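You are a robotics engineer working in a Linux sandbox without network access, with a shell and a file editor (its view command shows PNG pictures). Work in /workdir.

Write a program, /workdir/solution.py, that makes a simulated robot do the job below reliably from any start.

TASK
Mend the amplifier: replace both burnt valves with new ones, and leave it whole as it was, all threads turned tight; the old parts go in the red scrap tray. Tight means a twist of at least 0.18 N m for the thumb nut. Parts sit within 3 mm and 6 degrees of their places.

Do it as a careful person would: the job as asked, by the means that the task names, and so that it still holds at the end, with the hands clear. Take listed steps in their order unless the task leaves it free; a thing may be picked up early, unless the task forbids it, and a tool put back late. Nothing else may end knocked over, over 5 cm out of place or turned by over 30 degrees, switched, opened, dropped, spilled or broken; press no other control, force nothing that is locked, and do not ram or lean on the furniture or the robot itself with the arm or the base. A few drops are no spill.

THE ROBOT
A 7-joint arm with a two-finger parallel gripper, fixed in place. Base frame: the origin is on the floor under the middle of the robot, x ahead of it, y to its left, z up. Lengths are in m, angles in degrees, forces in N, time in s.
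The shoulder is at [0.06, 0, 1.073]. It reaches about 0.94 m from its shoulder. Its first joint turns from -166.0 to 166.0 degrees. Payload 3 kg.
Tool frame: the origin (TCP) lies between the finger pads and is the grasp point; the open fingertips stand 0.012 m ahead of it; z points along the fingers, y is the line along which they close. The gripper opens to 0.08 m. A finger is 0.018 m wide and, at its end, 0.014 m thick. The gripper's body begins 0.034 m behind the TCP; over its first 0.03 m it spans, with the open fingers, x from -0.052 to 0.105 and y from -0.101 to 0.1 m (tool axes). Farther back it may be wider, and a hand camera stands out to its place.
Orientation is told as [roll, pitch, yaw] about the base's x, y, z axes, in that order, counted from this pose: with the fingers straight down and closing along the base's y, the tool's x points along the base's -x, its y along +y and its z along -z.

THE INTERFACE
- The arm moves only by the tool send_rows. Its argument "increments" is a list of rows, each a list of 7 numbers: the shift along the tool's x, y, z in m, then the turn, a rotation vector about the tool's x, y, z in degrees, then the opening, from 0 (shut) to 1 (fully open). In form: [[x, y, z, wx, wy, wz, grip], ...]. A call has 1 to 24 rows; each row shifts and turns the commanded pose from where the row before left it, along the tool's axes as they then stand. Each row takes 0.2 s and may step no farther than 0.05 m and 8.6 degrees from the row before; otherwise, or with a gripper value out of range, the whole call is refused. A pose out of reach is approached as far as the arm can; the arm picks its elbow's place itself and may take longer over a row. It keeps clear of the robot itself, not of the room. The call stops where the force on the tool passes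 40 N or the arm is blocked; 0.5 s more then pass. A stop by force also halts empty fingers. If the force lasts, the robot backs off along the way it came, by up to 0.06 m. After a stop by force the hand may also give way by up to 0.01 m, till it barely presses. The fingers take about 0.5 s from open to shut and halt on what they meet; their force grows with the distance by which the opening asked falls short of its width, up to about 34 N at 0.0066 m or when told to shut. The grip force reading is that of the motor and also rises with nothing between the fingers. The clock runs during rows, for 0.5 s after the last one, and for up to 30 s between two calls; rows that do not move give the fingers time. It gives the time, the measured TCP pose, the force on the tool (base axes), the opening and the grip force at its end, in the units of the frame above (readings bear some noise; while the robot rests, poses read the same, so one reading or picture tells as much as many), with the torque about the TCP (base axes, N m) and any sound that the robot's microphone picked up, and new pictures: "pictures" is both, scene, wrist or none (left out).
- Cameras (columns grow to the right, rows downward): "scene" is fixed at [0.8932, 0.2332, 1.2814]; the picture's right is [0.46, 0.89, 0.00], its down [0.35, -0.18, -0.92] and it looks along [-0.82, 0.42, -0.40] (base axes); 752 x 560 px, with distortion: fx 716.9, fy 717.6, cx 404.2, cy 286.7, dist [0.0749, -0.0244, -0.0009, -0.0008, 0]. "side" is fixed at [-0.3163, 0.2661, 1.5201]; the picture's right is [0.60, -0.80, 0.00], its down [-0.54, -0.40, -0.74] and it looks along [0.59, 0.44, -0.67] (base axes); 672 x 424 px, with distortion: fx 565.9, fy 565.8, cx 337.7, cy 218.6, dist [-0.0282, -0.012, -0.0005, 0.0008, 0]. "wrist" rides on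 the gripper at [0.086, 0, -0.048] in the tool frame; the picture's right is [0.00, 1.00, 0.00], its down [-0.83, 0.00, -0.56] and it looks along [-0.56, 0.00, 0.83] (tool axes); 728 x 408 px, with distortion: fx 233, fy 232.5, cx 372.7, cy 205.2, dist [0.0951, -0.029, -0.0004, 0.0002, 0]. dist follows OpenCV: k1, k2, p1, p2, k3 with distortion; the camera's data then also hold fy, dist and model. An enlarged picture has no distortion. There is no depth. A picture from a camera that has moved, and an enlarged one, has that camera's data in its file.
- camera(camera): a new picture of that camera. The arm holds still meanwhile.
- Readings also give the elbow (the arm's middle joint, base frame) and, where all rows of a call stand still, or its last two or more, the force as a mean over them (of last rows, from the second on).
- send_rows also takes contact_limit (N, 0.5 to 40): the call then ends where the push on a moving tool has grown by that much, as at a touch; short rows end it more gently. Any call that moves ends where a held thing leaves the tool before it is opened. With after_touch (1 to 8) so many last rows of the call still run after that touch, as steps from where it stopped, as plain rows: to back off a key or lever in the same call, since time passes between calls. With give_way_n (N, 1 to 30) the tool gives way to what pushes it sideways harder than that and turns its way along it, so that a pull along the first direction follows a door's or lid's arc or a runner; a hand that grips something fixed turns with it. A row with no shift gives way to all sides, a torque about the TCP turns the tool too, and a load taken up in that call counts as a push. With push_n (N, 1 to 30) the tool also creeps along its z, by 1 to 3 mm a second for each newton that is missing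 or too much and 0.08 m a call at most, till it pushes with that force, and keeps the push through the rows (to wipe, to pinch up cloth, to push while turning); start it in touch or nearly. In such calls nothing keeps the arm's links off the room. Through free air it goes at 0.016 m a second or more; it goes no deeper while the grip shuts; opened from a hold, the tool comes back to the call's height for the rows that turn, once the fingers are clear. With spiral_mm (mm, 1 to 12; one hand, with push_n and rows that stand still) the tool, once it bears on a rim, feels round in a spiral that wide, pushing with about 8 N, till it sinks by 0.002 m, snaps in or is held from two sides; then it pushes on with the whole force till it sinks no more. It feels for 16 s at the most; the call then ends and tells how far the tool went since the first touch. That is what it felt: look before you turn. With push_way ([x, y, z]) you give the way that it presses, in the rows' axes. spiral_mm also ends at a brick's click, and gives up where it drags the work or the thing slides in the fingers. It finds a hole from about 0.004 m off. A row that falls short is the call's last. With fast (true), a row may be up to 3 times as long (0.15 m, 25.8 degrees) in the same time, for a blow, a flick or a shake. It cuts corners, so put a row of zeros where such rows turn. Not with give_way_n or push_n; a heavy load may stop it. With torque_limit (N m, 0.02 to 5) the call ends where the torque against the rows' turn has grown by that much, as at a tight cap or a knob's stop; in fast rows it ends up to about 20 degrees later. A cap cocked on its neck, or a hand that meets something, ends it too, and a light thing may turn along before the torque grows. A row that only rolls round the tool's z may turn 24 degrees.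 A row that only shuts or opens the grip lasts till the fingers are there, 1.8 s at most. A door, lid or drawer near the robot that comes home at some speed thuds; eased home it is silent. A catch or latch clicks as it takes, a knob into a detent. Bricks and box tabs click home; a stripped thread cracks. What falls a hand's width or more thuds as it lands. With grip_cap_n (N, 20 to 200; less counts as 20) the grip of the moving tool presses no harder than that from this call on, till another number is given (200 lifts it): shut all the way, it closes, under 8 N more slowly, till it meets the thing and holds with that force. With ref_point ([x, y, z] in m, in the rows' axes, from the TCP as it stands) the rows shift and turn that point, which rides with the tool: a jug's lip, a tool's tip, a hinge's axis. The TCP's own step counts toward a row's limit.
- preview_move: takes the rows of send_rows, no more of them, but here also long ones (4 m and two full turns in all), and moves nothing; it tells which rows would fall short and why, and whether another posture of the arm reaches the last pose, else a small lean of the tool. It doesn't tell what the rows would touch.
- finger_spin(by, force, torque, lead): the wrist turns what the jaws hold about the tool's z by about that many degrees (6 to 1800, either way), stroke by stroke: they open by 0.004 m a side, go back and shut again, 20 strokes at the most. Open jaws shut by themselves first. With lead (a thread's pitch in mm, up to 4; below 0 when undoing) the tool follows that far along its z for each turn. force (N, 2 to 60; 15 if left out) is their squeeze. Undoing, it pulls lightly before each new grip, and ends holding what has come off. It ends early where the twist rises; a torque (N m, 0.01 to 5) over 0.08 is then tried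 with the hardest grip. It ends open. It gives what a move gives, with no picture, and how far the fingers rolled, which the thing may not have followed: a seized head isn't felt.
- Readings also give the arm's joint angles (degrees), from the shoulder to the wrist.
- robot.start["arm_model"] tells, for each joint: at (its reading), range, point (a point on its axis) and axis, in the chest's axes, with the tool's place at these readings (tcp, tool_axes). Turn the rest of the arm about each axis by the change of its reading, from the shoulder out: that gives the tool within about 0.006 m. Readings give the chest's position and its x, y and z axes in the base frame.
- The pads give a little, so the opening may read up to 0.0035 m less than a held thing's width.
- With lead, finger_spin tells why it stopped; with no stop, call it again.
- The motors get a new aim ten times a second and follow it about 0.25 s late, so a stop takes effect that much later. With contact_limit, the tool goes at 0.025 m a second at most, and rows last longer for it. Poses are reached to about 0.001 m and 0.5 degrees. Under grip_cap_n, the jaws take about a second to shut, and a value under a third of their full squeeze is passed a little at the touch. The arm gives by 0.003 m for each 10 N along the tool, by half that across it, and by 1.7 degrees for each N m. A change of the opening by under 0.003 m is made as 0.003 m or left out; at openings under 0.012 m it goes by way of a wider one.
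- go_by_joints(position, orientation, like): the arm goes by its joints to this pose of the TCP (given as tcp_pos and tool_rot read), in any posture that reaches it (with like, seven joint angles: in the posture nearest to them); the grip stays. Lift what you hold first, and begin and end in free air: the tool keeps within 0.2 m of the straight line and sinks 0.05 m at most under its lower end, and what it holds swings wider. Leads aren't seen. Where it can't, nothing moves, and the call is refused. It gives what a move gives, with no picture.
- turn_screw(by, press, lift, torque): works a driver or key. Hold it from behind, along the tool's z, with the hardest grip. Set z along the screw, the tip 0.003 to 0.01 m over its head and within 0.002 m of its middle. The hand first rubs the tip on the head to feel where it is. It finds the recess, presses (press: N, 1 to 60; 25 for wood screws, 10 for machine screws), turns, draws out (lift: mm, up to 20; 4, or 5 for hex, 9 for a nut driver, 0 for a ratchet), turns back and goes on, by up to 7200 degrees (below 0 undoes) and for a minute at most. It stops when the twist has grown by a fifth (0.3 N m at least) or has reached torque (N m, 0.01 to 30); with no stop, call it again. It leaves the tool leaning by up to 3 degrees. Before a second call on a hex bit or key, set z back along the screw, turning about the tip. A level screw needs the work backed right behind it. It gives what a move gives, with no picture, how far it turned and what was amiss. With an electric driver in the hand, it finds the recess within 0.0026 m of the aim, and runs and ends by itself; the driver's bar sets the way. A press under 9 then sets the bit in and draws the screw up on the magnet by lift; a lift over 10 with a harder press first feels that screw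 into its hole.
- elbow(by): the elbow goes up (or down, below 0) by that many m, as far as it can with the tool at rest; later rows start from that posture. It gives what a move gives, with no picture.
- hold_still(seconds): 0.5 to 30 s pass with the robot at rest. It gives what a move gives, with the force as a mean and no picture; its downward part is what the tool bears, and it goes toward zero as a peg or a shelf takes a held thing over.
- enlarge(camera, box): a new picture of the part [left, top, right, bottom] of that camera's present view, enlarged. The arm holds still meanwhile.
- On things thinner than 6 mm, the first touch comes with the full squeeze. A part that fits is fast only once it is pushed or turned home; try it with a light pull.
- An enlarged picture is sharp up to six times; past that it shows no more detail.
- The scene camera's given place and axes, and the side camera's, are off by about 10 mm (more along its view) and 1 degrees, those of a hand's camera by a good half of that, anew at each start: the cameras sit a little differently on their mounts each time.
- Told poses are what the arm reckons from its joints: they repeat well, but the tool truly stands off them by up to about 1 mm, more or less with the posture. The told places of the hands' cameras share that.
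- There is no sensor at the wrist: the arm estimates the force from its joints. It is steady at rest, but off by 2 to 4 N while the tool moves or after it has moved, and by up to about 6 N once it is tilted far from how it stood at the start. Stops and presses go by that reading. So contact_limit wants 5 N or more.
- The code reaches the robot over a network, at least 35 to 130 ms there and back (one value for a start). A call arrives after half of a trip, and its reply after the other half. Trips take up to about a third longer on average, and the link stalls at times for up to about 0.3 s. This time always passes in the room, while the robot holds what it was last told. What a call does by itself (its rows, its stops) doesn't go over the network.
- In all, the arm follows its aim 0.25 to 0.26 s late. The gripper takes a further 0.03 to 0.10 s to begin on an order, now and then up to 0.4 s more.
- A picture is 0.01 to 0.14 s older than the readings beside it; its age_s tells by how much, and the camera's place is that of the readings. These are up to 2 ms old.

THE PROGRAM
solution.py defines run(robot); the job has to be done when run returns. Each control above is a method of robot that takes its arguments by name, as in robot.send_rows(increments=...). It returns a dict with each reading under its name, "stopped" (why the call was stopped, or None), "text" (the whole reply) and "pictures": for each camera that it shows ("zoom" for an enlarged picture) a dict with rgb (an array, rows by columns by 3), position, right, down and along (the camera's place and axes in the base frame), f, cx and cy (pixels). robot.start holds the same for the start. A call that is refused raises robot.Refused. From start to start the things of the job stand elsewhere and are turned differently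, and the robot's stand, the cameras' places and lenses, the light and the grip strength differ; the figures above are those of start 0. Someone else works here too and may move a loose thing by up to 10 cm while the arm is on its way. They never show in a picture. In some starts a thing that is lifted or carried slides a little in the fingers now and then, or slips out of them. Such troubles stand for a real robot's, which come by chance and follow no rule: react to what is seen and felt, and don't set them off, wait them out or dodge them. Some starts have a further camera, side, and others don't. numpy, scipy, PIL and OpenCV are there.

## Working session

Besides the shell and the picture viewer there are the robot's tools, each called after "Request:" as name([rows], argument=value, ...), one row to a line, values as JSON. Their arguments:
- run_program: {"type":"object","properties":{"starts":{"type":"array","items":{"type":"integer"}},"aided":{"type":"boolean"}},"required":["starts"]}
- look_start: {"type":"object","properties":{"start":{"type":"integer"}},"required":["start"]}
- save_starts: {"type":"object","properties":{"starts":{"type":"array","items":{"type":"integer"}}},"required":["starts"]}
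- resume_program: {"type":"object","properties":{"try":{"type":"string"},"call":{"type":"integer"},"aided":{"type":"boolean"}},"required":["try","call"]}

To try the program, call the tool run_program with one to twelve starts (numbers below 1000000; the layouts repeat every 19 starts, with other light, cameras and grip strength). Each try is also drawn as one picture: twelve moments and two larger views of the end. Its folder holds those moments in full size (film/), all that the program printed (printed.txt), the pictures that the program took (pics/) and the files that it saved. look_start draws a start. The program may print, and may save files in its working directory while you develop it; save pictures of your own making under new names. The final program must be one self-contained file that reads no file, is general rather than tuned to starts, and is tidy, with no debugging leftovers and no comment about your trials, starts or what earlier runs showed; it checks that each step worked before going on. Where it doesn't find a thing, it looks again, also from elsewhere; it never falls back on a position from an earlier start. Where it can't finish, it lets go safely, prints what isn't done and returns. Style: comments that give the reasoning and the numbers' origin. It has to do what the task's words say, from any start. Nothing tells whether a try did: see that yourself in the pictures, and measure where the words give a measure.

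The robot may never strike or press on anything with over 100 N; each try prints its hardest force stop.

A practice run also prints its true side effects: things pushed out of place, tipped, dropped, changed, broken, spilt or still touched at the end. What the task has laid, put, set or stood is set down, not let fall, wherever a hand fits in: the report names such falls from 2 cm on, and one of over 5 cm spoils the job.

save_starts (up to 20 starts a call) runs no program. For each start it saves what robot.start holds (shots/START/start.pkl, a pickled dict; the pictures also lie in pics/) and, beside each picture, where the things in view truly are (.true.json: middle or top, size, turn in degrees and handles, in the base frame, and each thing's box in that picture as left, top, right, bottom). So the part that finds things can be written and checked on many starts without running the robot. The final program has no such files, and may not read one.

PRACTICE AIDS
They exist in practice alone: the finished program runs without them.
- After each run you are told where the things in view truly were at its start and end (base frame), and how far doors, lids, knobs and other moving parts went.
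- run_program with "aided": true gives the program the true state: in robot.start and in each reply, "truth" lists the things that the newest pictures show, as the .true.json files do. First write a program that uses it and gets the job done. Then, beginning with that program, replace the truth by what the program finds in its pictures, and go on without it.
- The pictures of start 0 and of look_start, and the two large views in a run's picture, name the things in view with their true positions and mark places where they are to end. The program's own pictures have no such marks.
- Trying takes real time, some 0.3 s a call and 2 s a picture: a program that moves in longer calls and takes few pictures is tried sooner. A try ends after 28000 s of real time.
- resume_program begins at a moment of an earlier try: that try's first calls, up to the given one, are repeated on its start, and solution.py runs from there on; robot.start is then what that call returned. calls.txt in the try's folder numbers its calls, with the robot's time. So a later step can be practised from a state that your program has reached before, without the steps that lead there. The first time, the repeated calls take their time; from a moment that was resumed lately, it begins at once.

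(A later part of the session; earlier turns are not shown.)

```bash
sed -n 800,1250p /tmp/final_solution.py
```

```text
            + nut_solids(lifted(pose, NUT_SEAT)))


def valve_outlines(eye):
    """The black base and spigot; the glass hardly shows against the wood."""
    base = silhouette(prism(ring(BASE_RADIUS, 0.0), BASE_HEIGHT), eye)
    spigot = silhouette(np.vstack([ring(0.004, 0.0), ring(0.004, 0.002 - SPIGOT_LENGTH),
                                   ring(0.002, -SPIGOT_LENGTH)]), eye)
    return [(base, DARKER), (spigot, DARKER, lambda p: (p[:, 2] < -0.007) & (eye[2] < 0.04))]


def dome_outline(eye):
    dome = np.vstack([ring(GLASS_RADIUS * np.cos(a), DOME_CENTRE + GLASS_RADIUS * np.sin(a))
                      for a in np.radians(range(-88, 90, 8))])
    return silhouette(dome, eye), None, lambda p: p[:, 2] > DOME_CENTRE


def end_outlines(eye):
    return [dome_outline(eye), valve_outlines(eye)[1]]


def upright_outlines(eye):
    """A standing valve. Seen this steeply, its base mirrors the wood, but its shoulder stays grey."""
    return [(ring(BASE_RADIUS, BASE_HEIGHT), GREYER, lambda p: p[:, :2] @ unit(eye[:2]) > -0.006),
            (valve_outlines(eye)[0][0], DARKER, lambda p: p[:, 2] < BASE_HEIGHT / 2), dome_outline(eye)]


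def held_outlines(eye):
    """A valve that sticks out of the fingers, against any background."""
    shoulder = ring(BASE_RADIUS, BASE_HEIGHT), None, lambda p: p[:, :2] @ eye[:2] > 0
    return [valve_outlines(eye)[0], shoulder, dome_outline(eye)]


def find_mark(view, pose, solids):
    """How clearly the white mark shows at each degree round a valve's base; NaN where it can't be seen.

    The mark is 12 degrees wide. Blue sets it off best from the black base and the wood that it mirrors.
    """
    points = place(pose, np.stack([ring(BASE_RADIUS, z, count=360) for z in np.linspace(0.005, 0.015, 7)]))
    colours, seen = view.read(view.project(points))
    seen &= view.sees(points.reshape(-1, 3), solids, margin=0.001).reshape(seen.shape)
    seen &= np.abs(wrap(np.arange(360) - heading(local(pose, view.pose()[0])))) < 75
    blue = np.sum(np.log(colours[..., 2] + 20) * seen, 0) / np.where(seen.sum(0) >= 3, seen.sum(0), np.nan)

    def mean(first, last):
        return np.mean([np.roll(blue, -k) for k in range(first, last + 1)], 0)

    return mean(-6, 6) - np.maximum(mean(-15, -9), mean(9, 15))


def holder_outlines(eye):
    top = rounded_rectangle(*HOLDER_HALF, 0.0005, HOLDER_HEIGHT)
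    return [(top, None)] + [(ring(HOLDER_HOLE, HOLDER_HEIGHT, x), DARKER) for x in HOLE_X]


def tray_outlines(eye):
    return [(silhouette(prism(rounded_rectangle(*TRAY_HALF, 0.012, 0.0), TRAY_HEIGHT), eye), REDDER)]


def card_outlines(eye):
    corners = [[0, 0, 0], [0, 0, CARD_LENGTH], [-CARD_WIDTH, 0, CARD_LENGTH], [-CARD_WIDTH, 0, 0]]
    return [(place(card_face(ORIGIN), corners), GREYER, lambda p: p[:, 2] < 0.05)]


# Patterns rate the places of a picture that is laid flat on a level; see search.

def frame_round(half_x, half_y, gap, width):
    inner = within(-half_x - gap, half_x + gap, -half_y - gap, half_y + gap)
    outer = within(-half_x - gap - width, half_x + gap + width, -half_y - gap - width, half_y + gap + width)
    return lambda x, y: outer(x, y) & ~inner(x, y)


def amp_pattern(colours):
    """Its two red arrows on the grey deck."""
    def arrow(x0, r0, r1):
        return lambda x, y: around(r0, r1, x0)(x, y - (ARROW_TIP + 2 * ARROW_BASE) / 3)

    def score(mean, yaw):
        return np.minimum(*(mean(colours.red, arrow(x, 0, 0.003)) - mean(colours.red, arrow(x, 0.008, 0.012))
                            for x in SOCKET_X))
    return score


def bar_pattern(colours):
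    """A brown strip with a hole at either end."""
    def holes(x, y):
        return np.hypot(np.abs(x) - SOCKET_X[1], y) < 0.007

    def body(x, y):
        return (within(-0.053, 0.053, -0.014, 0.014)(x, y) & (np.hypot(x, y) > 0.018)
                & (np.hypot(np.abs(x) - SOCKET_X[1], y) > 0.011))

    rim = frame_round(*BAR_HALF, 0.006, 0.008)
    return lambda mean, yaw: mean(colours.brown, body) - mean(colours.brown, rim) - mean(colours.brown, holes) / 2


def nut_pattern(colours):
    return lambda mean, yaw: mean(colours.brass, around(0.004, 0.011)) - mean(colours.brass, around(0.018, 0.026))


def tray_pattern(colours):
    inside, rim = frame_round(*TRAY_HALF, -0.016, 0.014), frame_round(*TRAY_HALF, 0.003, 0.014)
    return lambda mean, yaw: mean(colours.red, inside) - mean(colours.red, rim)


def burnt_pattern(colours):
    """A lying old valve: a black base, brown glass and a dome gone white."""
    black, brown = colours.grey * colours.dark, (1 - colours.grey) * (1 - colours.red) * colours.seen
    return lambda mean, yaw: np.minimum.reduce([mean(black, within(0.002, 0.018, -0.010, 0.010)),
                                                mean(brown, within(0.026, 0.054, -0.009, 0.009)),
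                                                mean(colours.grey * (1 - black), within(0.063, 0.070, -0.006, 0.006))])


def valve_pattern(colours):
    """A lying new valve: a black base and a darkish core, with little of the kind round them.

    What is round the base counts for less, since it may lie on the edge of a dark mat.
    """
    stuff = (1 - colours.wood) * (1 - colours.brown) * (1 - colours.red) * (1 - colours.pale) * colours.seen
    black = colours.grey * colours.dark
    rim = frame_round(0.040, BASE_RADIUS, 0.005, 0.008)

    def score(mean, yaw):
        body = np.minimum(mean(black, within(0.002, 0.018, -0.012, 0.012)),
                          mean(stuff, within(0.022, 0.064, -0.008, 0.008)))
        return (body - 0.85 * mean(stuff, lambda x, y: rim(x - 0.030, y) & (x > 0.030))
                - 0.15 * mean(stuff, lambda x, y: rim(x - 0.030, y) & (x <= 0.030)))
    return score


def holder_pattern(colours):
    """Wood on wood: it shows by its straight edges and its two holes, dark or with a valve in them."""
    gy, gx = np.gradient(cv2.GaussianBlur(colours.light, (0, 0), 0.7))
    strength, normal = ramp(np.hypot(gx, gy), 0.015, 0.06) * colours.seen, np.arctan2(gy, gx)
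    light = np.clip(colours.light - colours.wood_light, -0.7, 0.3)
    x1, y1 = HOLDER_HALF

    def score(mean, yaw):
        ends = strength * np.cos(2 * (normal - np.radians(yaw)))
        edges = (mean(ends, lambda x, y: within(x1 - 0.002, x1 + 0.002, -y1, y1)(np.abs(x), y))
                 - 2 * mean(ends, lambda x, y: within(-x1, x1, y1 - 0.002, y1 + 0.002)(x, np.abs(y)))) / 3
        holes = [mean(light, around(0.014, 0.020, x)) - mean(light, around(0, 0.009, x)) for x in HOLE_X]
        return (edges + sum(np.clip(hole, 0, 0.4) for hole in holes)) * mean(colours.wood, within(-x1, x1, -y1, y1))
    return score


def card_pattern(colours):
    """The right end of its foot: white behind, bench in front and beside."""
    white = colours.grey * (1 - colours.dark)

    def score(mean, yaw):
        behind = np.minimum(mean(white, within(-0.06, -0.002, 0.002, 0.012)),
                            mean(white, within(-0.012, -0.002, 0.002, 0.03)))
        in_front = mean(white, within(-0.06, 0.0, -0.014, -0.002))
        return behind - in_front - mean(white, within(0.004, 0.024, -0.01, 0.012))
    return score


LYING = rot_y(90.0)     # a valve on its side, dome toward x
# For each kind: pattern, its height over the thing's foot, its radius, the yaws to try, outlines.
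LOOKS = dict(amp=(amp_pattern, ARROW_TOP, 0.06, range(-45, 46, 3), deck_outlines),
             bar=(bar_pattern, BAR_THICKNESS, 0.08, range(0, 180, 6), bar_outlines),
             nut=(nut_pattern, NUT_HEIGHT, 0.03, [0], nut_outlines),
             tray=(tray_pattern, TRAY_HEIGHT, 0.135, range(0, 180, 5), tray_outlines),
             holder=(holder_pattern, HOLDER_HEIGHT, 0.076, range(0, 180, 3), holder_outlines),
             card=(card_pattern, 0.0, 0.065, range(-9, 10, 3), card_outlines),
             new=(valve_pattern, BASE_RADIUS, 0.09, range(0, 360, 8), valve_outlines),
             old=(burnt_pattern, BASE_RADIUS, 0.09, range(0, 360, 8), valve_outlines))


def spot(sort, view, ground, half, solids=(), count=1):
    """Likely poses of a kind of thing that rests on the level pose ground, within half of its origin."""
    pattern, height, radius, yaws, _ = LOOKS[sort]
    cell = 0.002 if sort != "tray" else 0.003
    reach_x, reach_y = np.broadcast_to(half, 2) + radius
    points = plane(ground, (-reach_x, reach_x), (-reach_y, reach_y), height, cell)
    rgb, seen = view.read_plane(points)
    if solids:
        coarse = points[::3, ::3]
        visible = view.sees(coarse.reshape(-1, 3) + 0.002 * UP, solids).reshape(coarse.shape[:2])
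        seen &= np.kron(visible, np.ones((3, 3), bool))[:seen.shape[0], :seen.shape[1]]
    found = []
    for score, point, yaw in search(points, cell, radius, pattern(Colours(rgb, seen)), yaws, count):
        R = ground[1] @ rot_z(yaw)
        found.append((score, (point, R @ LYING) if sort in ("new", "old") else (point - height * UP, R)))
    return found


def spot_tray(view):
    """Rough place of the largest red patch that is as large as the tray, or None."""
    red = cv2.morphologyEx(np.uint8(Colours(cv2.blur(view.rgb, (3, 3)), view.open > 0).red > 0.5),
                           cv2.MORPH_OPEN, np.ones((3, 3), np.uint8))
    count, _, stats, centres = cv2.connectedComponentsWithStats(red)
    for k in sorted(range(1, count), key=lambda k: -stats[k, cv2.CC_STAT_AREA]):
        point = view.hit(centres[k], BENCH_GUESS + TRAY_HEIGHT / 2)
        area = stats[k, cv2.CC_STAT_AREA] * (local(view.pose(), point)[2] / view.f[0]) ** 2
        if 0.002 < area < 0.05 and np.hypot(*point[:2]) < 1.1:
            return point
    return None


def spot_amp(view, near, shoulder):
    """Score and rough pose of the amplifier, from the bar on top of it; its front faces the robot."""
    score, (p, R) = spot("bar", view, (near * [1, 1, 0] + (BENCH_GUESS + POST_TOP) * UP, np.eye(3)), 0.47)[0]
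    return score, (p - POST_TOP * UP, R if R[:, 1] @ (p - shoulder) > 0 else R @ rot_z(180))


def sight_on_nut(views, amp):
    """Shift the amplifier, and the camera on its mount, till all views see the brass nut in one place."""
    seat = lifted(amp, NUT_SEAT)
    top = seat[0] + NUT_HEIGHT * UP
    pixels = [view.project(spot("nut", view, seat, 0.035)[0][1][0] + NUT_HEIGHT * UP) for view in views]
    sigma = np.array([0.02, 0.02, 0.001, *MOUNT_DOUBT])

    def misses(x):
        shift, mount = np.split(x * sigma, [3])
        return np.concatenate([x] + [(view.project(top + shift, mount) - pixel) / view.scale(top) / 0.002
                                     for view, pixel in zip(views, pixels)])

    shift, mount = np.split(optimize.least_squares(misses, np.zeros(9), loss="soft_l1").x * sigma, [3])
    views[0].mount += mount
    return amp[0] + shift, amp[1]


def map_bench(views, ground, solids):
    """Returns the y of the bench's front edge, and a solid for all that is not bare bench behind it.

    What the known solids hide in every view counts as bare; what no view covers, as taken.
    """
    cell, corner = 0.005, np.array([-0.40, -0.45])
    points = plane(ground, (corner[0], 0.75), (corner[1], 0.35), 0.0, cell)
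    bare, other, hidden = (np.zeros(points.shape[:2], bool) for _ in range(3))
    for view in views:
        colours = Colours(*view.read_plane(points))
        visible = view.sees(points.reshape(-1, 3), solids, margin=0.005).reshape(bare.shape)
        bare |= visible & (colours.wood > 0.5)
        other |= visible & (colours.wood <= 0.5) & colours.seen
        hidden |= ~visible
    # The floor and the bench's legs can have its colour, but only in patches, and these shift from view to view.
    row, column = np.int32(-corner[::-1] / cell)
    share = np.mean((bare & ~other)[:row, column - 30:column + 70], axis=1)
    edge = 3 + np.argmax(np.convolve(share, [1, 1, 1, -1, -1, -1], "valid"))
    taken = ndimage.binary_opening(~bare & (other | ~hidden), np.ones((2, 2)))
    taken |= ndimage.binary_closing(taken, np.ones((5, 5)))
    parts, _ = ndimage.label(~taken)
    taken = parts != parts[row, column]
    taken[:edge + 2] = False
    apart = cell * (ndimage.distance_transform_edt(~taken) - ndimage.distance_transform_edt(taken) + taken - 0.5)

    def distance(points):
        p = local(ground, points)
        at = np.moveaxis((p[..., 1::-1] - corner[::-1]) / cell, -1, 0)
        beside = ndimage.map_coordinates(apart, at, order=1, mode="nearest")
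        return overshoot(np.stack([beside, p[..., 2] - CLUTTER_HEIGHT], -1))
    return corner[1] + cell * (edge - 0.5), distance


# ---------------------------------------------------------------------------------------------
# Getting about: a model of the bench that every move and every viewpoint is checked against.
# ---------------------------------------------------------------------------------------------

AMPLE = 0.03        # a gap so wide that more is of no use
HOVER = 0.045       # the hand comes and goes straight up, by more than the loose things' height
TOUCH = 6.0         # N; the force reading is off by up to 4 N while the arm moves


class Scene:
    """Where things are. A thing's name is its kind, with a number if there are several."""

    def __init__(self):
        self.bench = BENCH_GUESS
        self.poses = {}
        self.frame = ORIGIN     # where the amplifier first stood
        self.edge = -np.inf     # of the bench's front, along that frame's y
        self.clutter = []       # solids for whatever else stands on the bench
        self.ignored = []       # things that are thought away, to see whether they are in the way

    def inboard(self, points):
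        """How far points are behind the bench's front edge."""
        return local(self.frame, points)[..., 1] - self.edge

    def solids(self, *without):
        solids = [lambda points: points[..., 2] - self.bench] if "bench" not in without else []
        for name, pose in self.poses.items():
            if name not in (*without, *self.ignored):
                solids += SOLIDS[kind(name)](pose)
        return solids + (self.clutter if "clutter" not in without else [])


class Mover(Arm):
    def __init__(self, robot):
        self.scene = Scene()
        self.mount = np.zeros(6)
        self.held = None        # name of the thing in the hand
        self.in_hand = None     # and its pose in the tool frame
        self.failed = []        # tool poses at which something went wrong
        self.bumps = 0
        super().__init__(robot)
        first = View(robot.start["pictures"]["wrist"])
        self.camera = WRIST_CAMERA, self.R.T @ first.told[1]
        # The fingers are grey behind their black tips, and always in view.
        self.gains = first.balance(place((self.p, self.R), finger_points(self.opening)[:, FINGER[:, 2] < -0.01]))

    def gaps(self, p, R, points, solids):
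        """For each of many tool poses, the least distance of the tool's points from the solids."""
        middle = (points.min(0) + points.max(0)) / 2
        radius = np.linalg.norm(points - middle, axis=1).max()
        gaps = np.full(len(p), AMPLE)
        for solid in solids:
            near = (solid(p + R @ middle) < radius + AMPLE) & (gaps > -AMPLE / 3)
            if near.any():
                there = solid(p[near, None] + points @ R[near].transpose(0, 2, 1))
                gaps[near] = np.minimum(gaps[near], there.min(1))
        return gaps

    def link_gaps(self, q, solids):
        joints = self.kin.forward(q)[2]
        links = np.concatenate([np.linspace(joints[:, 3], joints[:, 5], 8, axis=1),
                                np.linspace(joints[:, 5], joints[:, 6], 3, axis=1)], 1)
        return nearest(solids, links).min(1) - LINK_RADIUS

    def body_gaps(self, p, R, q, solids):
        """The same for the hand's body and the arm's links."""
        return np.minimum(self.link_gaps(q, solids), self.gaps(p, R, HAND_BODY, solids))

    def tips(self):
        """Points of the fingers and of what they hold."""
        points = finger_points(self.opening if self.held else max(self.opening, self.asked_opening)).reshape(-1, 3)
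        return np.vstack([points, place(self.in_hand, SKINS[kind(self.held)])]) if self.held else points

    def clearances(self, p, R, q):
        solids = self.scene.solids()
        return np.minimum(self.body_gaps(p, R, q, solids), self.gaps(p, R, self.tips(), solids))

    def at_ease(self, station):
        """The nearest station that points straight down at 0.47 to 0.62 m, where no joint is near a stop."""
        out = (station[:3] - self.kin.shoulder) * [1, 1, 0]
        p = station[:3] - out + unit(out) * np.clip(np.linalg.norm(out), 0.47, 0.62)
        return np.array([*p, 0, 0, 0, np.clip(station[6], *self.kin.easiest_twist(p) + [-140, 140])])

    def over(self, station, height):
        return np.array([*station[:2], max(station[2], self.scene.bench + height), *station[3:]])

    def goal_station(self, p, R):
        return self.station(p, R, self.kin.solve(p, R)[0][0])

    def route(self, goal, worst=8.0):
        """The stations of a free way to a goal, or None. Low ways come first: a fall from them is short."""
        start = self.here()
        ways, higher_end = [[goal]], max(start[2], goal[2]) - self.scene.bench
        for detour in (False, True):
            for height in sorted([0.06, 0.09, 0.13, 0.18, 0.205, 0.23, 0.28, 0.34, higher_end]):
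                rise, fall = self.over(start, height), self.over(goal, height)
                ways.append([rise, *map(self.at_ease, (rise, fall) if detour else ()), fall, goal])
        best = None
        for way in ways:
            p, R, _ = self.path(way, 0.012, 6.0)
            q, strain = self.kin.follow(self.q, p, R)
            gaps = self.clearances(p, R, q)
            # The arm cuts corners, so 15 mm are kept, and 10 more for a load that may have slid;
            # except near ends that are closer by design.
            ends = np.minimum(*(gaps[k] + 0.1 * np.linalg.norm(p - p[k], axis=1) for k in (0, -1)))
            lacking = np.max(np.minimum(0.025 if self.held else 0.015, ends - 0.002) - gaps)
            flaws = 1000 * max(0.0, lacking) + strain.sum()
            if flaws < worst and gaps.min() > min(gaps[0], gaps[-1], 0.004) - 0.002:
                best, worst = way, flaws
            if worst == 0:
                break
        return best

    def travel(self, p, R, way=None):
        goal = self.goal_station(p, R)
        for attempt in range(3):
            if attempt == 2:
                self.regroup(goal)
            self.raise_elbow()
            way = way or self.route(goal, worst=40.0)
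            if way is None:
                continue
            places, turns, _ = self.path(way, 0.025 if self.held else 0.04)
            stopped, way = self.pass_through(places, turns), None
            if stopped is None:
                return self.raise_elbow()
            if stopped != "out of reach":
                self.failed.append((p, R))
                self.bumps += 1
                if self.bumps > 3:
                    raise GiveUp("the arm keeps bumping into things that it does not know of")
                raise Mishap(self.closest(), "the arm bumped into something there")
            # A joint is at its stop; a few rows back along the way free it.
            askew = np.linalg.norm(rotvec(turns @ self.R.T), axis=1)
            at = np.argmin(np.linalg.norm(places - self.p, axis=1) + askew / 200)
            back = slice(max(0, at - 6), at)
            self.go([self.station(*pose, self.q) for pose in zip(places[back][::-1], turns[back][::-1])], 0.04)
        self.failed.append((p, R))
        raise NoRoom("the arm finds no way there")

    def regroup(self, goal):
        """Get out of a wound-up posture, by the joints and above the card, the tallest thing here."""
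        self.go([self.over(self.here(), 0.36)], 0.025)
        p, R, twist = (column[-1] for column in self.path([self.at_ease(self.over(goal, 0.36))], 1.0))
        angles = Rotation.from_matrix(R @ FINGERS_DOWN).as_euler("xyz", degrees=True)
        try:
            self.note(self.robot.go_by_joints(position=p.tolist(), orientation=angles.tolist(),
                                              like=self.kin.solve(p, R, twist)[0][0].tolist()))
        except self.robot.Refused:
            self.go([self.at_ease(self.here())], 0.025)

    def closest(self):
        """The name of the thing nearest to the hand and its load."""
        points = place((self.p, self.R), np.vstack([self.tips(), HAND_BODY]))
        return min(self.scene.poses, key=lambda name: nearest(SOLIDS[kind(name)](self.scene.poses[name]), points).min())

    def raise_elbow(self):
        """The arm lets its elbow sag over time, which brings the forearm down to the things."""
        q, reached = self.kin.solve(self.p, self.R, self.here()[6])
        sag = self.kin.forward(q)[2][0, 3, 2] - self.kin.forward(self.q[None])[2][0, 3, 2]
        if reached[0] and abs(self.q[2] - q[0, 2]) > 15 and sag > 0.02:
            self.note(self.robot.elbow(by=float(sag)))

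    def lower(self, p, R, beyond=0.0):
        """Go straight down to a pose, feeling for a touch. Returns how far above it the hand ended.

        A stop takes 0.25 s; at 2.5 mm a row, the push then peaks at about 10 N over the touch.
        A jerk of the arm can pass for a touch, but not twice at one height.
        """
        last = np.inf
        for _ in range(4):
            stations = [self.station([*p[:2], z], R, self.q) for z in (self.p[2], p[2] - beyond)]
            stopped = self.go(stations, 0.0025, contact_limit=TOUCH)
            if "was asked" not in (stopped or "") or self.p[2] < p[2] + 0.0035 or abs(self.p[2] - last) < 0.0015:
                break
            last = self.p[2]
            self.rise(0.006)
        return self.p[2] - p[2]

    def rise(self, by=HOVER):
        self.move(self.p + by * UP, step=0.012)

    def feel_top(self, point, doubt):
        """The height of a flat top near this point, by the shut fingertips; None if they meet none."""
        self.asked_opening = 0.0
        p, R = point + FINGERTIP * UP, down(self.kin.easiest_twist(point) - 45)
        self.travel(p + (doubt + 0.005) * UP, R)
        lowest = doubt + 0.005
        height = self.lower(p - lowest * UP, R) - lowest
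        self.rise()
        return point[2] + height if height > -doubt else None

    def picture(self, target=None, radius=0.0):
        """The hand camera's view; with a target, enlarged to that radius round it."""
```

```bash
sed -n 1250,1690p /tmp/final_solution.py
```

```text
        """The hand camera's view; with a target, enlarged to that radius round it."""
        if target is None:
            view = View(self.robot.camera(camera="wrist")["pictures"]["wrist"], self.mount, self.gains)
        else:
            lens = self.lens_at(self.p, self.R)
            pixels = lens.project(target + radius * np.vstack([np.eye(3), -np.eye(3)]) @ lens.pose()[1].T)
            size = np.array(lens.rgb.shape[1::-1])
            half = size / 2 * np.clip((np.ptp(pixels, axis=0) / size).max(), 1 / 6, 1)   # sharp up to 6 times
            centre = np.clip((pixels.min(0) + pixels.max(0)) / 2, half, size - half)
            reply = self.robot.enlarge(camera="wrist", box=[int(v) for v in (*(centre - half), *(centre + half))])
            view = View(reply["pictures"]["zoom"], self.mount, self.gains)
        # The picture's own told place is a millimetre off the TCP's; hand and eye have to agree.
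        view.told = place((self.p, self.R), WRIST_CAMERA), view.told[1]
        return view.without(place((self.p, self.R), finger_points(self.opening)), 0.002)

    def held_pose(self):
        return chain((self.p, self.R), self.in_hand)

    def lens_at(self, p, R):
        """The hand camera as it would stand at a tool pose."""
        view = View(self.robot.start["pictures"]["wrist"], self.mount)
        view.told = chain((p, R), self.camera)
        return view

    def viewpoint(self, target, radius, distance, azimuth, elevation, yaw=None, lean=(0.0, 0.0, 0.0)):
        """A pose that shows the target from about that side and the way there, or None.

        All figures are wishes; reach, obstacles and the picture's borders overrule them.
        """
        wish = direction(azimuth, elevation)
        ways = unit([wish + [x, y, 0] for x in np.arange(-3, 4) * 0.2 for y in np.arange(-3, 4) * 0.2])
        eyes = np.concatenate([target + ways * distance * k for k in (1.0, 1.25, 1.6)])
        eye_cost = np.concatenate([angle_between(ways, wish) / 10 + k for k in (0, 1.5, 4)])
        solids = self.scene.solids()
        sight = np.linspace(target + radius * unit(eyes - target), eyes, 25, axis=1)
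        eye_cost[nearest(solids, sight).min(1) < 0] += 20
        outward = np.cross(-UP, unit((target - self.kin.shoulder) * [1, 1, 0]))
        leans = [(np.add(lean, k * outward), abs(k) / 12) for k in (0, 15, 30, 45, -15)]
        yaws = np.arange(0, 360, 15.0)
        easiest = self.kin.easiest_twist(target)
        wished_yaw = self.here()[6] if yaw is None else wrap(yaw, easiest)
        yaw_cost = np.abs(wrap(yaws, easiest) - wished_yaw) / (90 if yaw is None else 15)
        R = np.array([from_rotvec(w) @ down(a) for w, _ in leans for a in yaws])
        cost = eye_cost[:, None] + np.concatenate([yaw_cost + c for _, c in leans])
        seen = np.einsum("ei,rij->erj", target - eyes, R @ self.camera[1])
        # The target belongs between the picture's top and the fingers, 40 and 22 degrees off its middle.
        spread = np.degrees(np.arctan(radius / np.linalg.norm(target - eyes, axis=1)))[:, None]
        row, column = (np.degrees(np.arctan2(seen[..., k], seen[..., 2])) for k in (1, 0))
        lowest = -12 if self.held else 22
        cost += (np.maximum(0, spread - 40 - row) + np.maximum(0, row + spread - lowest)) / 2 + (column / 25) ** 2
        order = np.argsort(cost, axis=None)[:1500]
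        for batch in np.split(order, 30):
            e, r = np.unravel_index(batch, cost.shape)
            p = eyes[e] - R[r] @ self.camera[0]
            q, reached = self.kin.solve(p, R[r])
            gaps = self.clearances(p, R[r], q)
            usable = reached & (wrist_bend(q)[0] > 10) & (gaps > 0.02) & (self.tried(p, R[r]) < 0.5)
            for k in np.flatnonzero(usable)[:3]:
                way = self.route(self.goal_station(p[k], R[r[k]]))
                if way:
                    return p[k], R[r[k]], way
        return None

    def tried(self, p, R):
        """For each pose, how often something went wrong at one that takes up about the same room."""
        count = np.zeros(len(p))
        for q, turned in self.failed:
            closing = 90 - np.abs(90 - angle_between(R[..., 1], turned[:, 1]))
            count += np.exp(-(np.linalg.norm(p - q, axis=1) / 0.03) ** 2 - (closing / 25) ** 2
                            - (angle_between(R[..., 2], turned[:, 2]) / 25) ** 2)
        return count

    def look(self, target, radius, distance=0.2, azimuth=0.0, elevation=90.0, **wishes):
        for _ in range(3):
            found = self.viewpoint(target, radius, distance, azimuth, elevation, **wishes)
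            if found is None:
                self.regroup(self.here())
                continue
            with contextlib.suppress(NoRoom):
                self.travel(*found)
                return self.picture(target, radius)
        raise GiveUp("no place to look from is within reach")


# ---------------------------------------------------------------------------------------------
# Choosing a grasp: it has to have room and be within reach both where a thing is and where it goes.
# ---------------------------------------------------------------------------------------------

# pose: the tool in the thing's frame, closing along its y; gap: each open finger's distance from it.
Grasp = namedtuple("Grasp", "pose width gap cost")
# start and goal are the thing's poses; cost is the sum of all that is not ideal about them.
Plan = namedtuple("Plan", "name grasp start goal cost")

FINGER_ROOM = 0.0015    # what is left of the pictures' and the arm's errors, 1 mm each
BODY_ROOM = 0.005       # the hand's body is known less well


def grasp_at(point, width, pitch=0.0, flip=0, rise=0.0, gap=0.005, cost=0.0):
    """A grasp that comes down the thing's z, or leans toward its x by pitch; rise makes it shallow."""
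    R = rot_y(-pitch) @ down(flip)
    return Grasp((np.array(point) - rise * R[:, 2], R), width, gap, cost)


def side_grasps():
    """Across a lying valve's glass or base. The pads reach at least 4 mm past its middle."""
    return [grasp_at([0, 0, along], 2 * radius, pitch, flip, rise, gap, a + b + c + abs(pitch - 70) / 30)
            for along, radius, a in ((0.040, GLASS_RADIUS, 0), (0.032, GLASS_RADIUS, 0.2), (0.049, GLASS_RADIUS, 0.3),
                                     (0.055, GLASS_RADIUS, 1.5), (0.010, BASE_RADIUS, 1))
            for rise, b in ((-0.001, 0), (0.002, 0.3), (0.005, 1), (0.008, 2.5))
            for gap, c in ((0.005, 0), (0.0025, 1.5))
            for pitch in range(40, 141, 10) for flip in (0, 180)]


def end_grasps():
    """From a lying valve's dome to the rim of its base, for one that has no room at its sides.

    End to end it is 86 mm, more than the jaws open, but 18 to 25 degrees askew it is 74 mm. With
    the pads' middle 19.5 mm off its origin, both touch 4 mm inside their edge and miss the pins.
    """
    grasps = []
    for skew in (18, 25):
        for side in (-120, -90, -60, 60, 90, 120):      # where the rim is touched; 0 is on top
            outward, _, closing = (rot_z(180 + side) @ rot_y(-skew)).T
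            low = -BASE_RADIUS * np.sin(np.radians(skew))
            high = DOME_CENTRE * closing[2] + GLASS_RADIUS
            along = unit([1, 0, 0] - closing[0] * closing)
            for y in (closing, -closing):
                R = np.column_stack([np.cross(y, along), y, along])
                corner = np.abs(outward @ R).sum() - 1      # a pad set corner first juts out farther
                p = (0.0198 + 0.006 * corner) * outward + (low + high) / 2 * closing
                grasps += [Grasp((p - rise * along, R), high - low, (FULL_OPENING - high + low) / 2, 5 * corner + cost)
                           for rise, cost in ((0.0, 4.0), (0.003, 4.3), (0.006, 5.5)) if rise < 0.005 or abs(side) > 60]
    return grasps


def top_grasps(pitches):
    """Over a standing valve's dome. The deeper it is held, the farther it can slide without falling."""
    return [grasp_at([0, 0, z], 2 * GLASS_RADIUS, pitch, flip, gap=0.0055, cost=cost)
            for pitch in pitches for z, cost in ((0.044, 0), (0.050, 1), (0.057, 3)) for flip in (0, 180)]


def holder_grasps():
    return [grasp_at([x, 0, z], 2 * HOLDER_HALF[1], pitch, flip, 0.0, gap, 30 * abs(x) + abs(pitch) / 15 + a + b)
            for x in np.arange(-5, 6) * 0.011 for pitch in (-30, -15, 0, 15, 30) for flip in (0, 180)
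            for z, a in ((0.019, 0), (0.024, 1)) for gap, b in ((0.006, 0), (0.003, 1.5))]


def bar_grasps():
    """Across its width. The first two come straight down on its middle, 2 mm short of its underside."""
    return [grasp_at([x, 0, 0.004], 2 * BAR_HALF[1], pitch, flip, 0.0098 + 0.00012 * abs(pitch), gap,
                     80 * abs(x) + abs(pitch) / 10 + cost)
            for x in (0, -0.016, 0.016, -0.032, 0.032, -0.046, 0.046) for pitch in (0, -15, 15, -30, 30, -45, 45)
            for gap, cost in ((0.008, 0), (0.003, 2)) for flip in (0, 180)]


def nut_grasps():
    """Across its head, from any side, with the pads at least 4 mm past its widest part.

    The first comes straight down, 3 mm short of its underside.
    """
    return [grasp_at([0, 0, 0.010], 2 * NUT_RADIUS, pitch, flip, rise, gap, pitch / 30 + a + b)
            for pitch in range(0, 181, 10) for rise, a in ((0.0048, 0), (0.007, 0.5), (0.009, 2), (0.011, 3))
            for gap, b in ((0.009, 0), (0.003, 2)) for flip in (0, 180)
            if FINGERTIP - rise + 0.005 * abs(direction(pitch)[0]) > 0.004]


def nut_end_grasps():
    """From its top to its underside, for a nut on its side that has no room round its head."""
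    poses = [chain(([0, 0, NUT_HEIGHT / 2], rot_x(90)), grasp_at([0, 0, 0], NUT_HEIGHT, rise=0.003, flip=flip).pose)
             for flip in (0, 180)]
    return [Grasp(pose, NUT_HEIGHT, gap, cost) for pose in poses for gap, cost in ((0.007, 3), (0.003, 5))]


def fingertip_touches(point):
    """The shut fingertips on a point, flat or with one edge, at any yaw."""
    touches = []
    for about, angle in [(rot_x, 0), *itertools.product((rot_x, rot_y), (-40, -20, 20, 40))]:
        R = about(angle) @ down(0)
        tips = finger_points(0.0).reshape(-1, 3) @ R.T
        lowest = tips[tips[:, 2] < tips[:, 2].min() + 0.0005].mean(0)
        touches += [Grasp(chain((point, rot_z(yaw)), (-lowest, R)), 0.0, 0.0, abs(angle) / 15)
                    for yaw in range(0, 360, 30)]
    return touches


def spun(pose, angles, cost=0.0):
    """A round thing's pose, turned about its own axis, as (pose, cost) pairs; cost is per degree."""
    return [((pose[0], pose[1] @ rot_z(angle)), cost * abs(angle)) for angle in angles]


def cheapest(plans):
    return min((plan for plan in plans if plan), key=lambda plan: plan.cost, default=None)


def resting(sort, point, R):
    """The pose in which a thing rests on the level of point, with its middle over that point."""
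    skin = SKINS[sort] @ R.T
    middle = (skin.min(0) + skin.max(0)) / 2
    return point - [middle[0], middle[1], skin[:, 2].min()], R


class Planner(Mover):
    caution = 1.0           # the share of these two rooms that is insisted on

    def rate(self, name, pairs):
        """The cost of each (thing's pose, grasp) pair; infinite where there is no room or no reach."""
        p, R = (np.array(column) for column in zip(*[chain(pose, grasp.pose) for pose, grasp in pairs]))
        jaws = np.array([(grasp.width, grasp.gap) for _, grasp in pairs])
        solids = self.scene.solids(name)
        # The hand feels its way down, so its fingertips need no room over the bench itself.
        beside = self.scene.solids(name, "bench") + [lambda points: points[..., 2] - self.scene.bench + FINGER_ROOM]
        fingers, body, wrist = np.zeros(len(p)), np.full(len(p), -np.inf), np.zeros(len(p))
        for width, gap in np.unique(jaws, axis=0):
            these = np.all(jaws == (width, gap), 1)
            # Open and shut, or the tray's thin wall might get between a finger and the thing.
            points = np.vstack([*finger_points(width + 2 * gap), *finger_points(width)])
            fingers[these] = self.gaps(p[these], R[these], points, beside)
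        left = fingers > self.caution * FINGER_ROOM
        if left.any():
            body[left] = self.gaps(p[left], R[left], HAND_BODY, solids)
        for height in (0.0, HOVER):
            left = body > self.caution * BODY_ROOM
            if left.any():
                q, reached = self.kin.solve(p[left] + height * UP, R[left])
                gaps = self.body_gaps(p[left] + height * UP, R[left], q, solids)
                body[left] = np.where(reached, np.minimum(body[left], gaps), -np.inf)
                ahead, aside = wrist_bend(q)
                wrist[left] += ramp(ahead, 15, -5) * (1 + np.abs(aside) / 10)
        lean = angle_between(R[:, :, 2], -UP)
        # finger_spin and every later turn are better off with the wrist away from its end stops.
        twist = wrap(lean_and_twist(R)[1] - self.kin.easiest_twist(p))
        cost = (3 * ramp(fingers, 0.005, FINGER_ROOM) ** 2 + 3 * ramp(body, 0.020, BODY_ROOM) ** 2
                + (lean / 60) ** 2 + (twist / 200) ** 2 + wrist + 6 * self.tried(p, R))
        return np.where(body > self.caution * BODY_ROOM, cost, np.inf)

    def plan(self, name, grasps, starts, goals):
        """The best way to take a thing to one of its goals, or None. Starts and goals are (pose, cost)."""
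        if not goals:
            return None
        first = self.rate(name, [(pose, grasp) for grasp in grasps for pose, _ in starts]).reshape(len(grasps), -1)
        first += np.add.outer([grasp.cost for grasp in grasps], [cost for _, cost in starts])
        goal_costs, order = np.array([cost for _, cost in goals]), np.argsort(first.min(1))
        best = None
        # The grasps that suit the start best are tried at the goals, some 200 pairs at a time.
        for batch in np.array_split(order, min(len(order), len(order) * len(goals) // 200 + 1))[:60]:
            if first[batch].min() + goal_costs.min() >= (best.cost if best else np.inf):
                break
            total = self.rate(name, [(pose, grasps[k]) for k in batch for pose, _ in goals]).reshape(len(batch), -1)
            total += np.add.outer(first[batch].min(1), goal_costs)
            if total.min() < (best.cost if best else np.inf):
                k, goal = np.unravel_index(total.argmin(), total.shape)
                best = Plan(name, grasps[batch[k]], starts[first[batch[k]].argmin()][0], goals[goal][0], total.min())
        return best

    def free_places(self, name, turns, room, near, count, avoid=None):
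        """(pose, cost) pairs for a thing on bare bench, with room round it, the nearest to a point first."""
        sort = kind(name)
        points = plane(self.scene.frame, (-0.36, 0.50), (-0.34, 0.16), 0.0, 0.015).reshape(-1, 3)
        distance = np.linalg.norm((points - self.kin.shoulder)[:, :2], axis=1)
        solids = self.scene.solids(name, "bench") + [self.scene.inboard]
        if avoid is not None:
            tree = spatial.cKDTree(avoid)
            solids.append(lambda points: tree.query(points)[0] - 0.006)
        # Between 0.33 and 0.76 m from the shoulder, the hand can point straight down at any yaw.
        points = points[(distance > 0.33) & (distance < 0.76) & (nearest(solids, points + 0.01 * UP) > room)]
        # Round things may roll when they are let go.
        brink = 10 * ramp(self.scene.inboard(points), 0.07, 0.02) * (sort in ("new", "nut"))
        places = []
        for R, turn_cost in turns:
            p = points + resting(sort, np.zeros(3), R)[0]
            gaps = self.gaps(p, np.broadcast_to(R, (len(p), 3, 3)), SKINS[sort], solids)
            cost = turn_cost + 10 * np.linalg.norm(points - near, axis=1) + 3 * ramp(gaps, AMPLE, room) + brink
            places += [((p[k], R), cost[k]) for k in np.argsort(cost) if gaps[k] > room][:max(3, count // len(turns))]
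        return sorted(places, key=lambda pair: pair[1])[:count]


# ---------------------------------------------------------------------------------------------
# Finding the things on the bench, and finding them again.
# ---------------------------------------------------------------------------------------------

NEW, OLD = ("new 0", "new 1"), ("old 0", "old 1")
# The least pattern score and outline share that are taken for the thing itself.
CONVINCING = dict(amp=(0.3, 0.45), bar=(0.4, 0.45), nut=(0.3, 0.62), tray=(0.45, 0.5), holder=(0.8, 0.45),
                  card=(0.5, 0.6), new=(0.3, 0.5), old=(0.3, 0.4))
RADIUS = dict(amp=0.13, tray=0.125, holder=0.085, bar=0.07, nut=0.03, new=0.06, old=0.06)   # that a picture needs
THREAD = 0.006          # the nut rests on the thread's start this much above its seat


def is_valve(name):
    return kind(name) in ("new", "old")


def standing(pose):
    return pose[1][2, 2] > 0.7


def middle(name, pose):
    return place(pose, [0, 0, 0.029 if is_valve(name) else DECK if name == "amp" else 0.008])


def footing(name, pose):
    """The point under a thing's middle on the level that it rests on."""
    return np.append(middle(name, pose)[:2], place(pose, SKINS[kind(name)])[:, 2].min())


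def same_seat(a, b):
    """Whether two upright poses are on one pin or in one hole."""
    return standing(a) and np.linalg.norm((a[0] - b[0])[:2]) < 0.006 and abs(a[0][2] - b[0][2]) < 0.012


def most_convincing(fits):
    return max(fits, key=lambda pose_and_share: pose_and_share[1])


class Finder(Planner):
    misses = ()             # where the jaws have shut on nothing; twice outweighs what a picture shows

    def amp(self, x=0.0, y=0.0, z=0.0):
        return place(self.scene.poses["amp"], [x, y, z])

    def front(self):
        """The azimuth that the amplifier's front panel faces."""
        return heading(-self.scene.poses["amp"][1][:, 1])

    def on_bench(self, x, y):
        return place(self.scene.frame, [x, y, 0.0])

    def on_deck(self, point):
        x, y, z = local(self.scene.poses["amp"], point)
        return abs(x) < DECK_HALF and DECK_FRONT < y < DECK_BACK and z > DECK - 0.005

    def in_tray(self, point):
        return "tray" in self.scene.poses and np.all(np.abs(local(self.scene.poses["tray"], point)[:2]) < TRAY_HALF)

    def sockets(self):
        """A valve's poses in the sockets: its mark faces the red arrow in front."""
        return [(self.amp(x, 0, SOCKET_TOP), rot_z(self.front())) for x in SOCKET_X]

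    def holes(self):
        return [lifted(self.scene.poses["holder"], HOLDER_HEIGHT, x) for x in HOLE_X]

    def vacant(self, seats, but=None):
        valves = [pose for name, pose in self.scene.poses.items() if is_valve(name) and name != but]
        return [seat for seat in seats if all(np.linalg.norm(pose[0] - seat[0]) > 0.015 for pose in valves)]

    def seats(self, name):
        """The places on the amplifier that hold a part."""
        if is_valve(name):
            return self.sockets()
        heights = dict(bar=POST_TOP, nut=NUT_SEAT)
        return [lifted(self.scene.poses["amp"], heights[name])] if name in heights else []

    def mounted(self, name):
        return name in self.scene.poses and any(same_seat(self.scene.poses[name], seat) for seat in self.seats(name))

    # The amplifier

    def find_amp(self):
        """Look down on the benches, first where the fixed cameras show the red tray, then all round."""
        pictures = self.robot.start["pictures"]
        trays = [spot_tray(View(pictures[camera])) for camera in pictures if camera != "wrist"]
        azimuths = [self.kin.azimuth(tray) + 15 for tray in trays if tray is not None]
        azimuths += [*np.arange(azimuths[-1] + 40 if azimuths else self.kin.azimuth(self.p), 141, 40),
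                     *range(120, -141, -40)]
        doubtful = []
        for azimuth in azimuths:
            # From 0.4 m over the bench, the wide hand camera takes in all of it.
            out = self.kin.shoulder + 0.45 * direction(azimuth)
            with contextlib.suppress(NoRoom):
                self.travel(np.append(out[:2], BENCH_GUESS + 0.41), down(azimuth))
            view = self.picture()
            tray = spot_tray(view)
            if tray is not None:
                score, amp = spot_amp(view, tray, self.kin.shoulder)
                if score < 0.6:
                    doubtful.append((score, amp, view, tray))
                elif self.calibrate(amp):
                    return view, tray
        for score, amp, view, tray in sorted(doubtful, key=lambda sight: -sight[0])[:2]:
            if score > CONVINCING["bar"][0] and self.calibrate(amp):
                return view, tray
        raise GiveUp("the amplifier was not found")

    def set_amp(self, amp):
        amp = amp[0], rot_z(heading(amp[1][:, 0]))
        self.scene.bench, self.scene.frame = amp[0][2], amp
        self.scene.poses.update(amp=amp, bar=lifted(amp, POST_TOP), nut=lifted(amp, NUT_SEAT))
        self.scene.poses.update(zip(OLD, self.sockets()))
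        self.scene.poses["card"] = self.amp(0.42, 0.14), amp[1]         # till it is measured: a wide one

    def calibrate(self, rough):
        """Measure the amplifier from six sides, which also tells how the hand camera sits on its mount."""
        self.set_amp(rough)
        views = []
        for side, elevation, distance, lean in ((0, 75, 0.36, -20), (0, 85, 0.2, 0), (-80, 60, 0.2, 0),
                                                (0, 45, 0.18, 25), (80, 60, 0.2, 0), (170, 80, 0.22, 0)):
            yaw = self.front() + 180 + side
            views.append(self.look(self.amp(0, -0.005, 0.10), 0.075, distance, yaw + 180, elevation,
                                   yaw=yaw, lean=lean * np.cross(-UP, direction(yaw))))

        def adjust(amp, z_doubt):
            """Fit the outlines; nine tenths of them find their edge when the fit has settled."""
            for _ in range(3):
                pose, share = fit(views, whole_amp_outlines, amp, [0.02, 0.02, z_doubt, 0.03, 0.03, 5],
                                  [0.008, 0.005, 0.003, 0.002, 0.0015, 0.001], assembled_solids(amp), calibrate=True)
                self.set_amp(pose)
                if share > 0.8:
                    break
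                amp = self.scene.frame
            return share > 0.7

        if adjust(sight_on_nut(views, rough), 0.005):
            # The pictures hardly tell the amplifier's height from the camera's; a touch on the nut does.
            top = self.feel_top(self.amp(z=NUT_SEAT + NUT_HEIGHT), 0.018)
            if top is not None and adjust(lifted(self.scene.frame, top - self.amp(z=NUT_SEAT + NUT_HEIGHT)[2]), 0.0001):
                # The grey deck is lit as the parts are, so it tells the cast better than the fingers did.
                self.gains *= views[0].balance(plane(self.scene.frame, (-0.11, 0.11), (-0.015, 0.04), DECK, 0.004))
                return True
        self.mount[:], self.scene = 0, Scene()
        return False

    def move_amp(self, pose):
        """Take a new pose for the amplifier, and for all that rides on it."""
        level = np.append(pose[0][:2], self.scene.bench), rot_z(heading(pose[1][:, 0]))
        change = chain(level, inverse(self.scene.poses["amp"]))
        for name in [name for name, old in self.scene.poses.items() if name == "amp" or self.on_deck(old[0])]:
            self.scene.poses[name] = chain(change, self.scene.poses[name])

    def find_amp_again(self):
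        for side in (None, 0, 60, -60):
            if side is not None:
                score, pose = spot("amp", self.wide_view(self.amp(), side), self.ground(self.amp()), 0.12)[0]
                if score < CONVINCING["amp"][0]:
                    continue
                self.move_amp(pose)
            last = self.scene.poses["amp"]
            views = self.close_views("amp", last)
            # The red arrows give the rough place; the deck's edge alone is easily taken for the panel's lower one.
            starts = [last] + [spot("amp", view, self.ground(last[0]), 0.03)[0][1] for view in views]
            pose, share = most_convincing(self.measure("amp", views, start, rough=False) for start in starts)
            if share > CONVINCING["amp"][1]:
```

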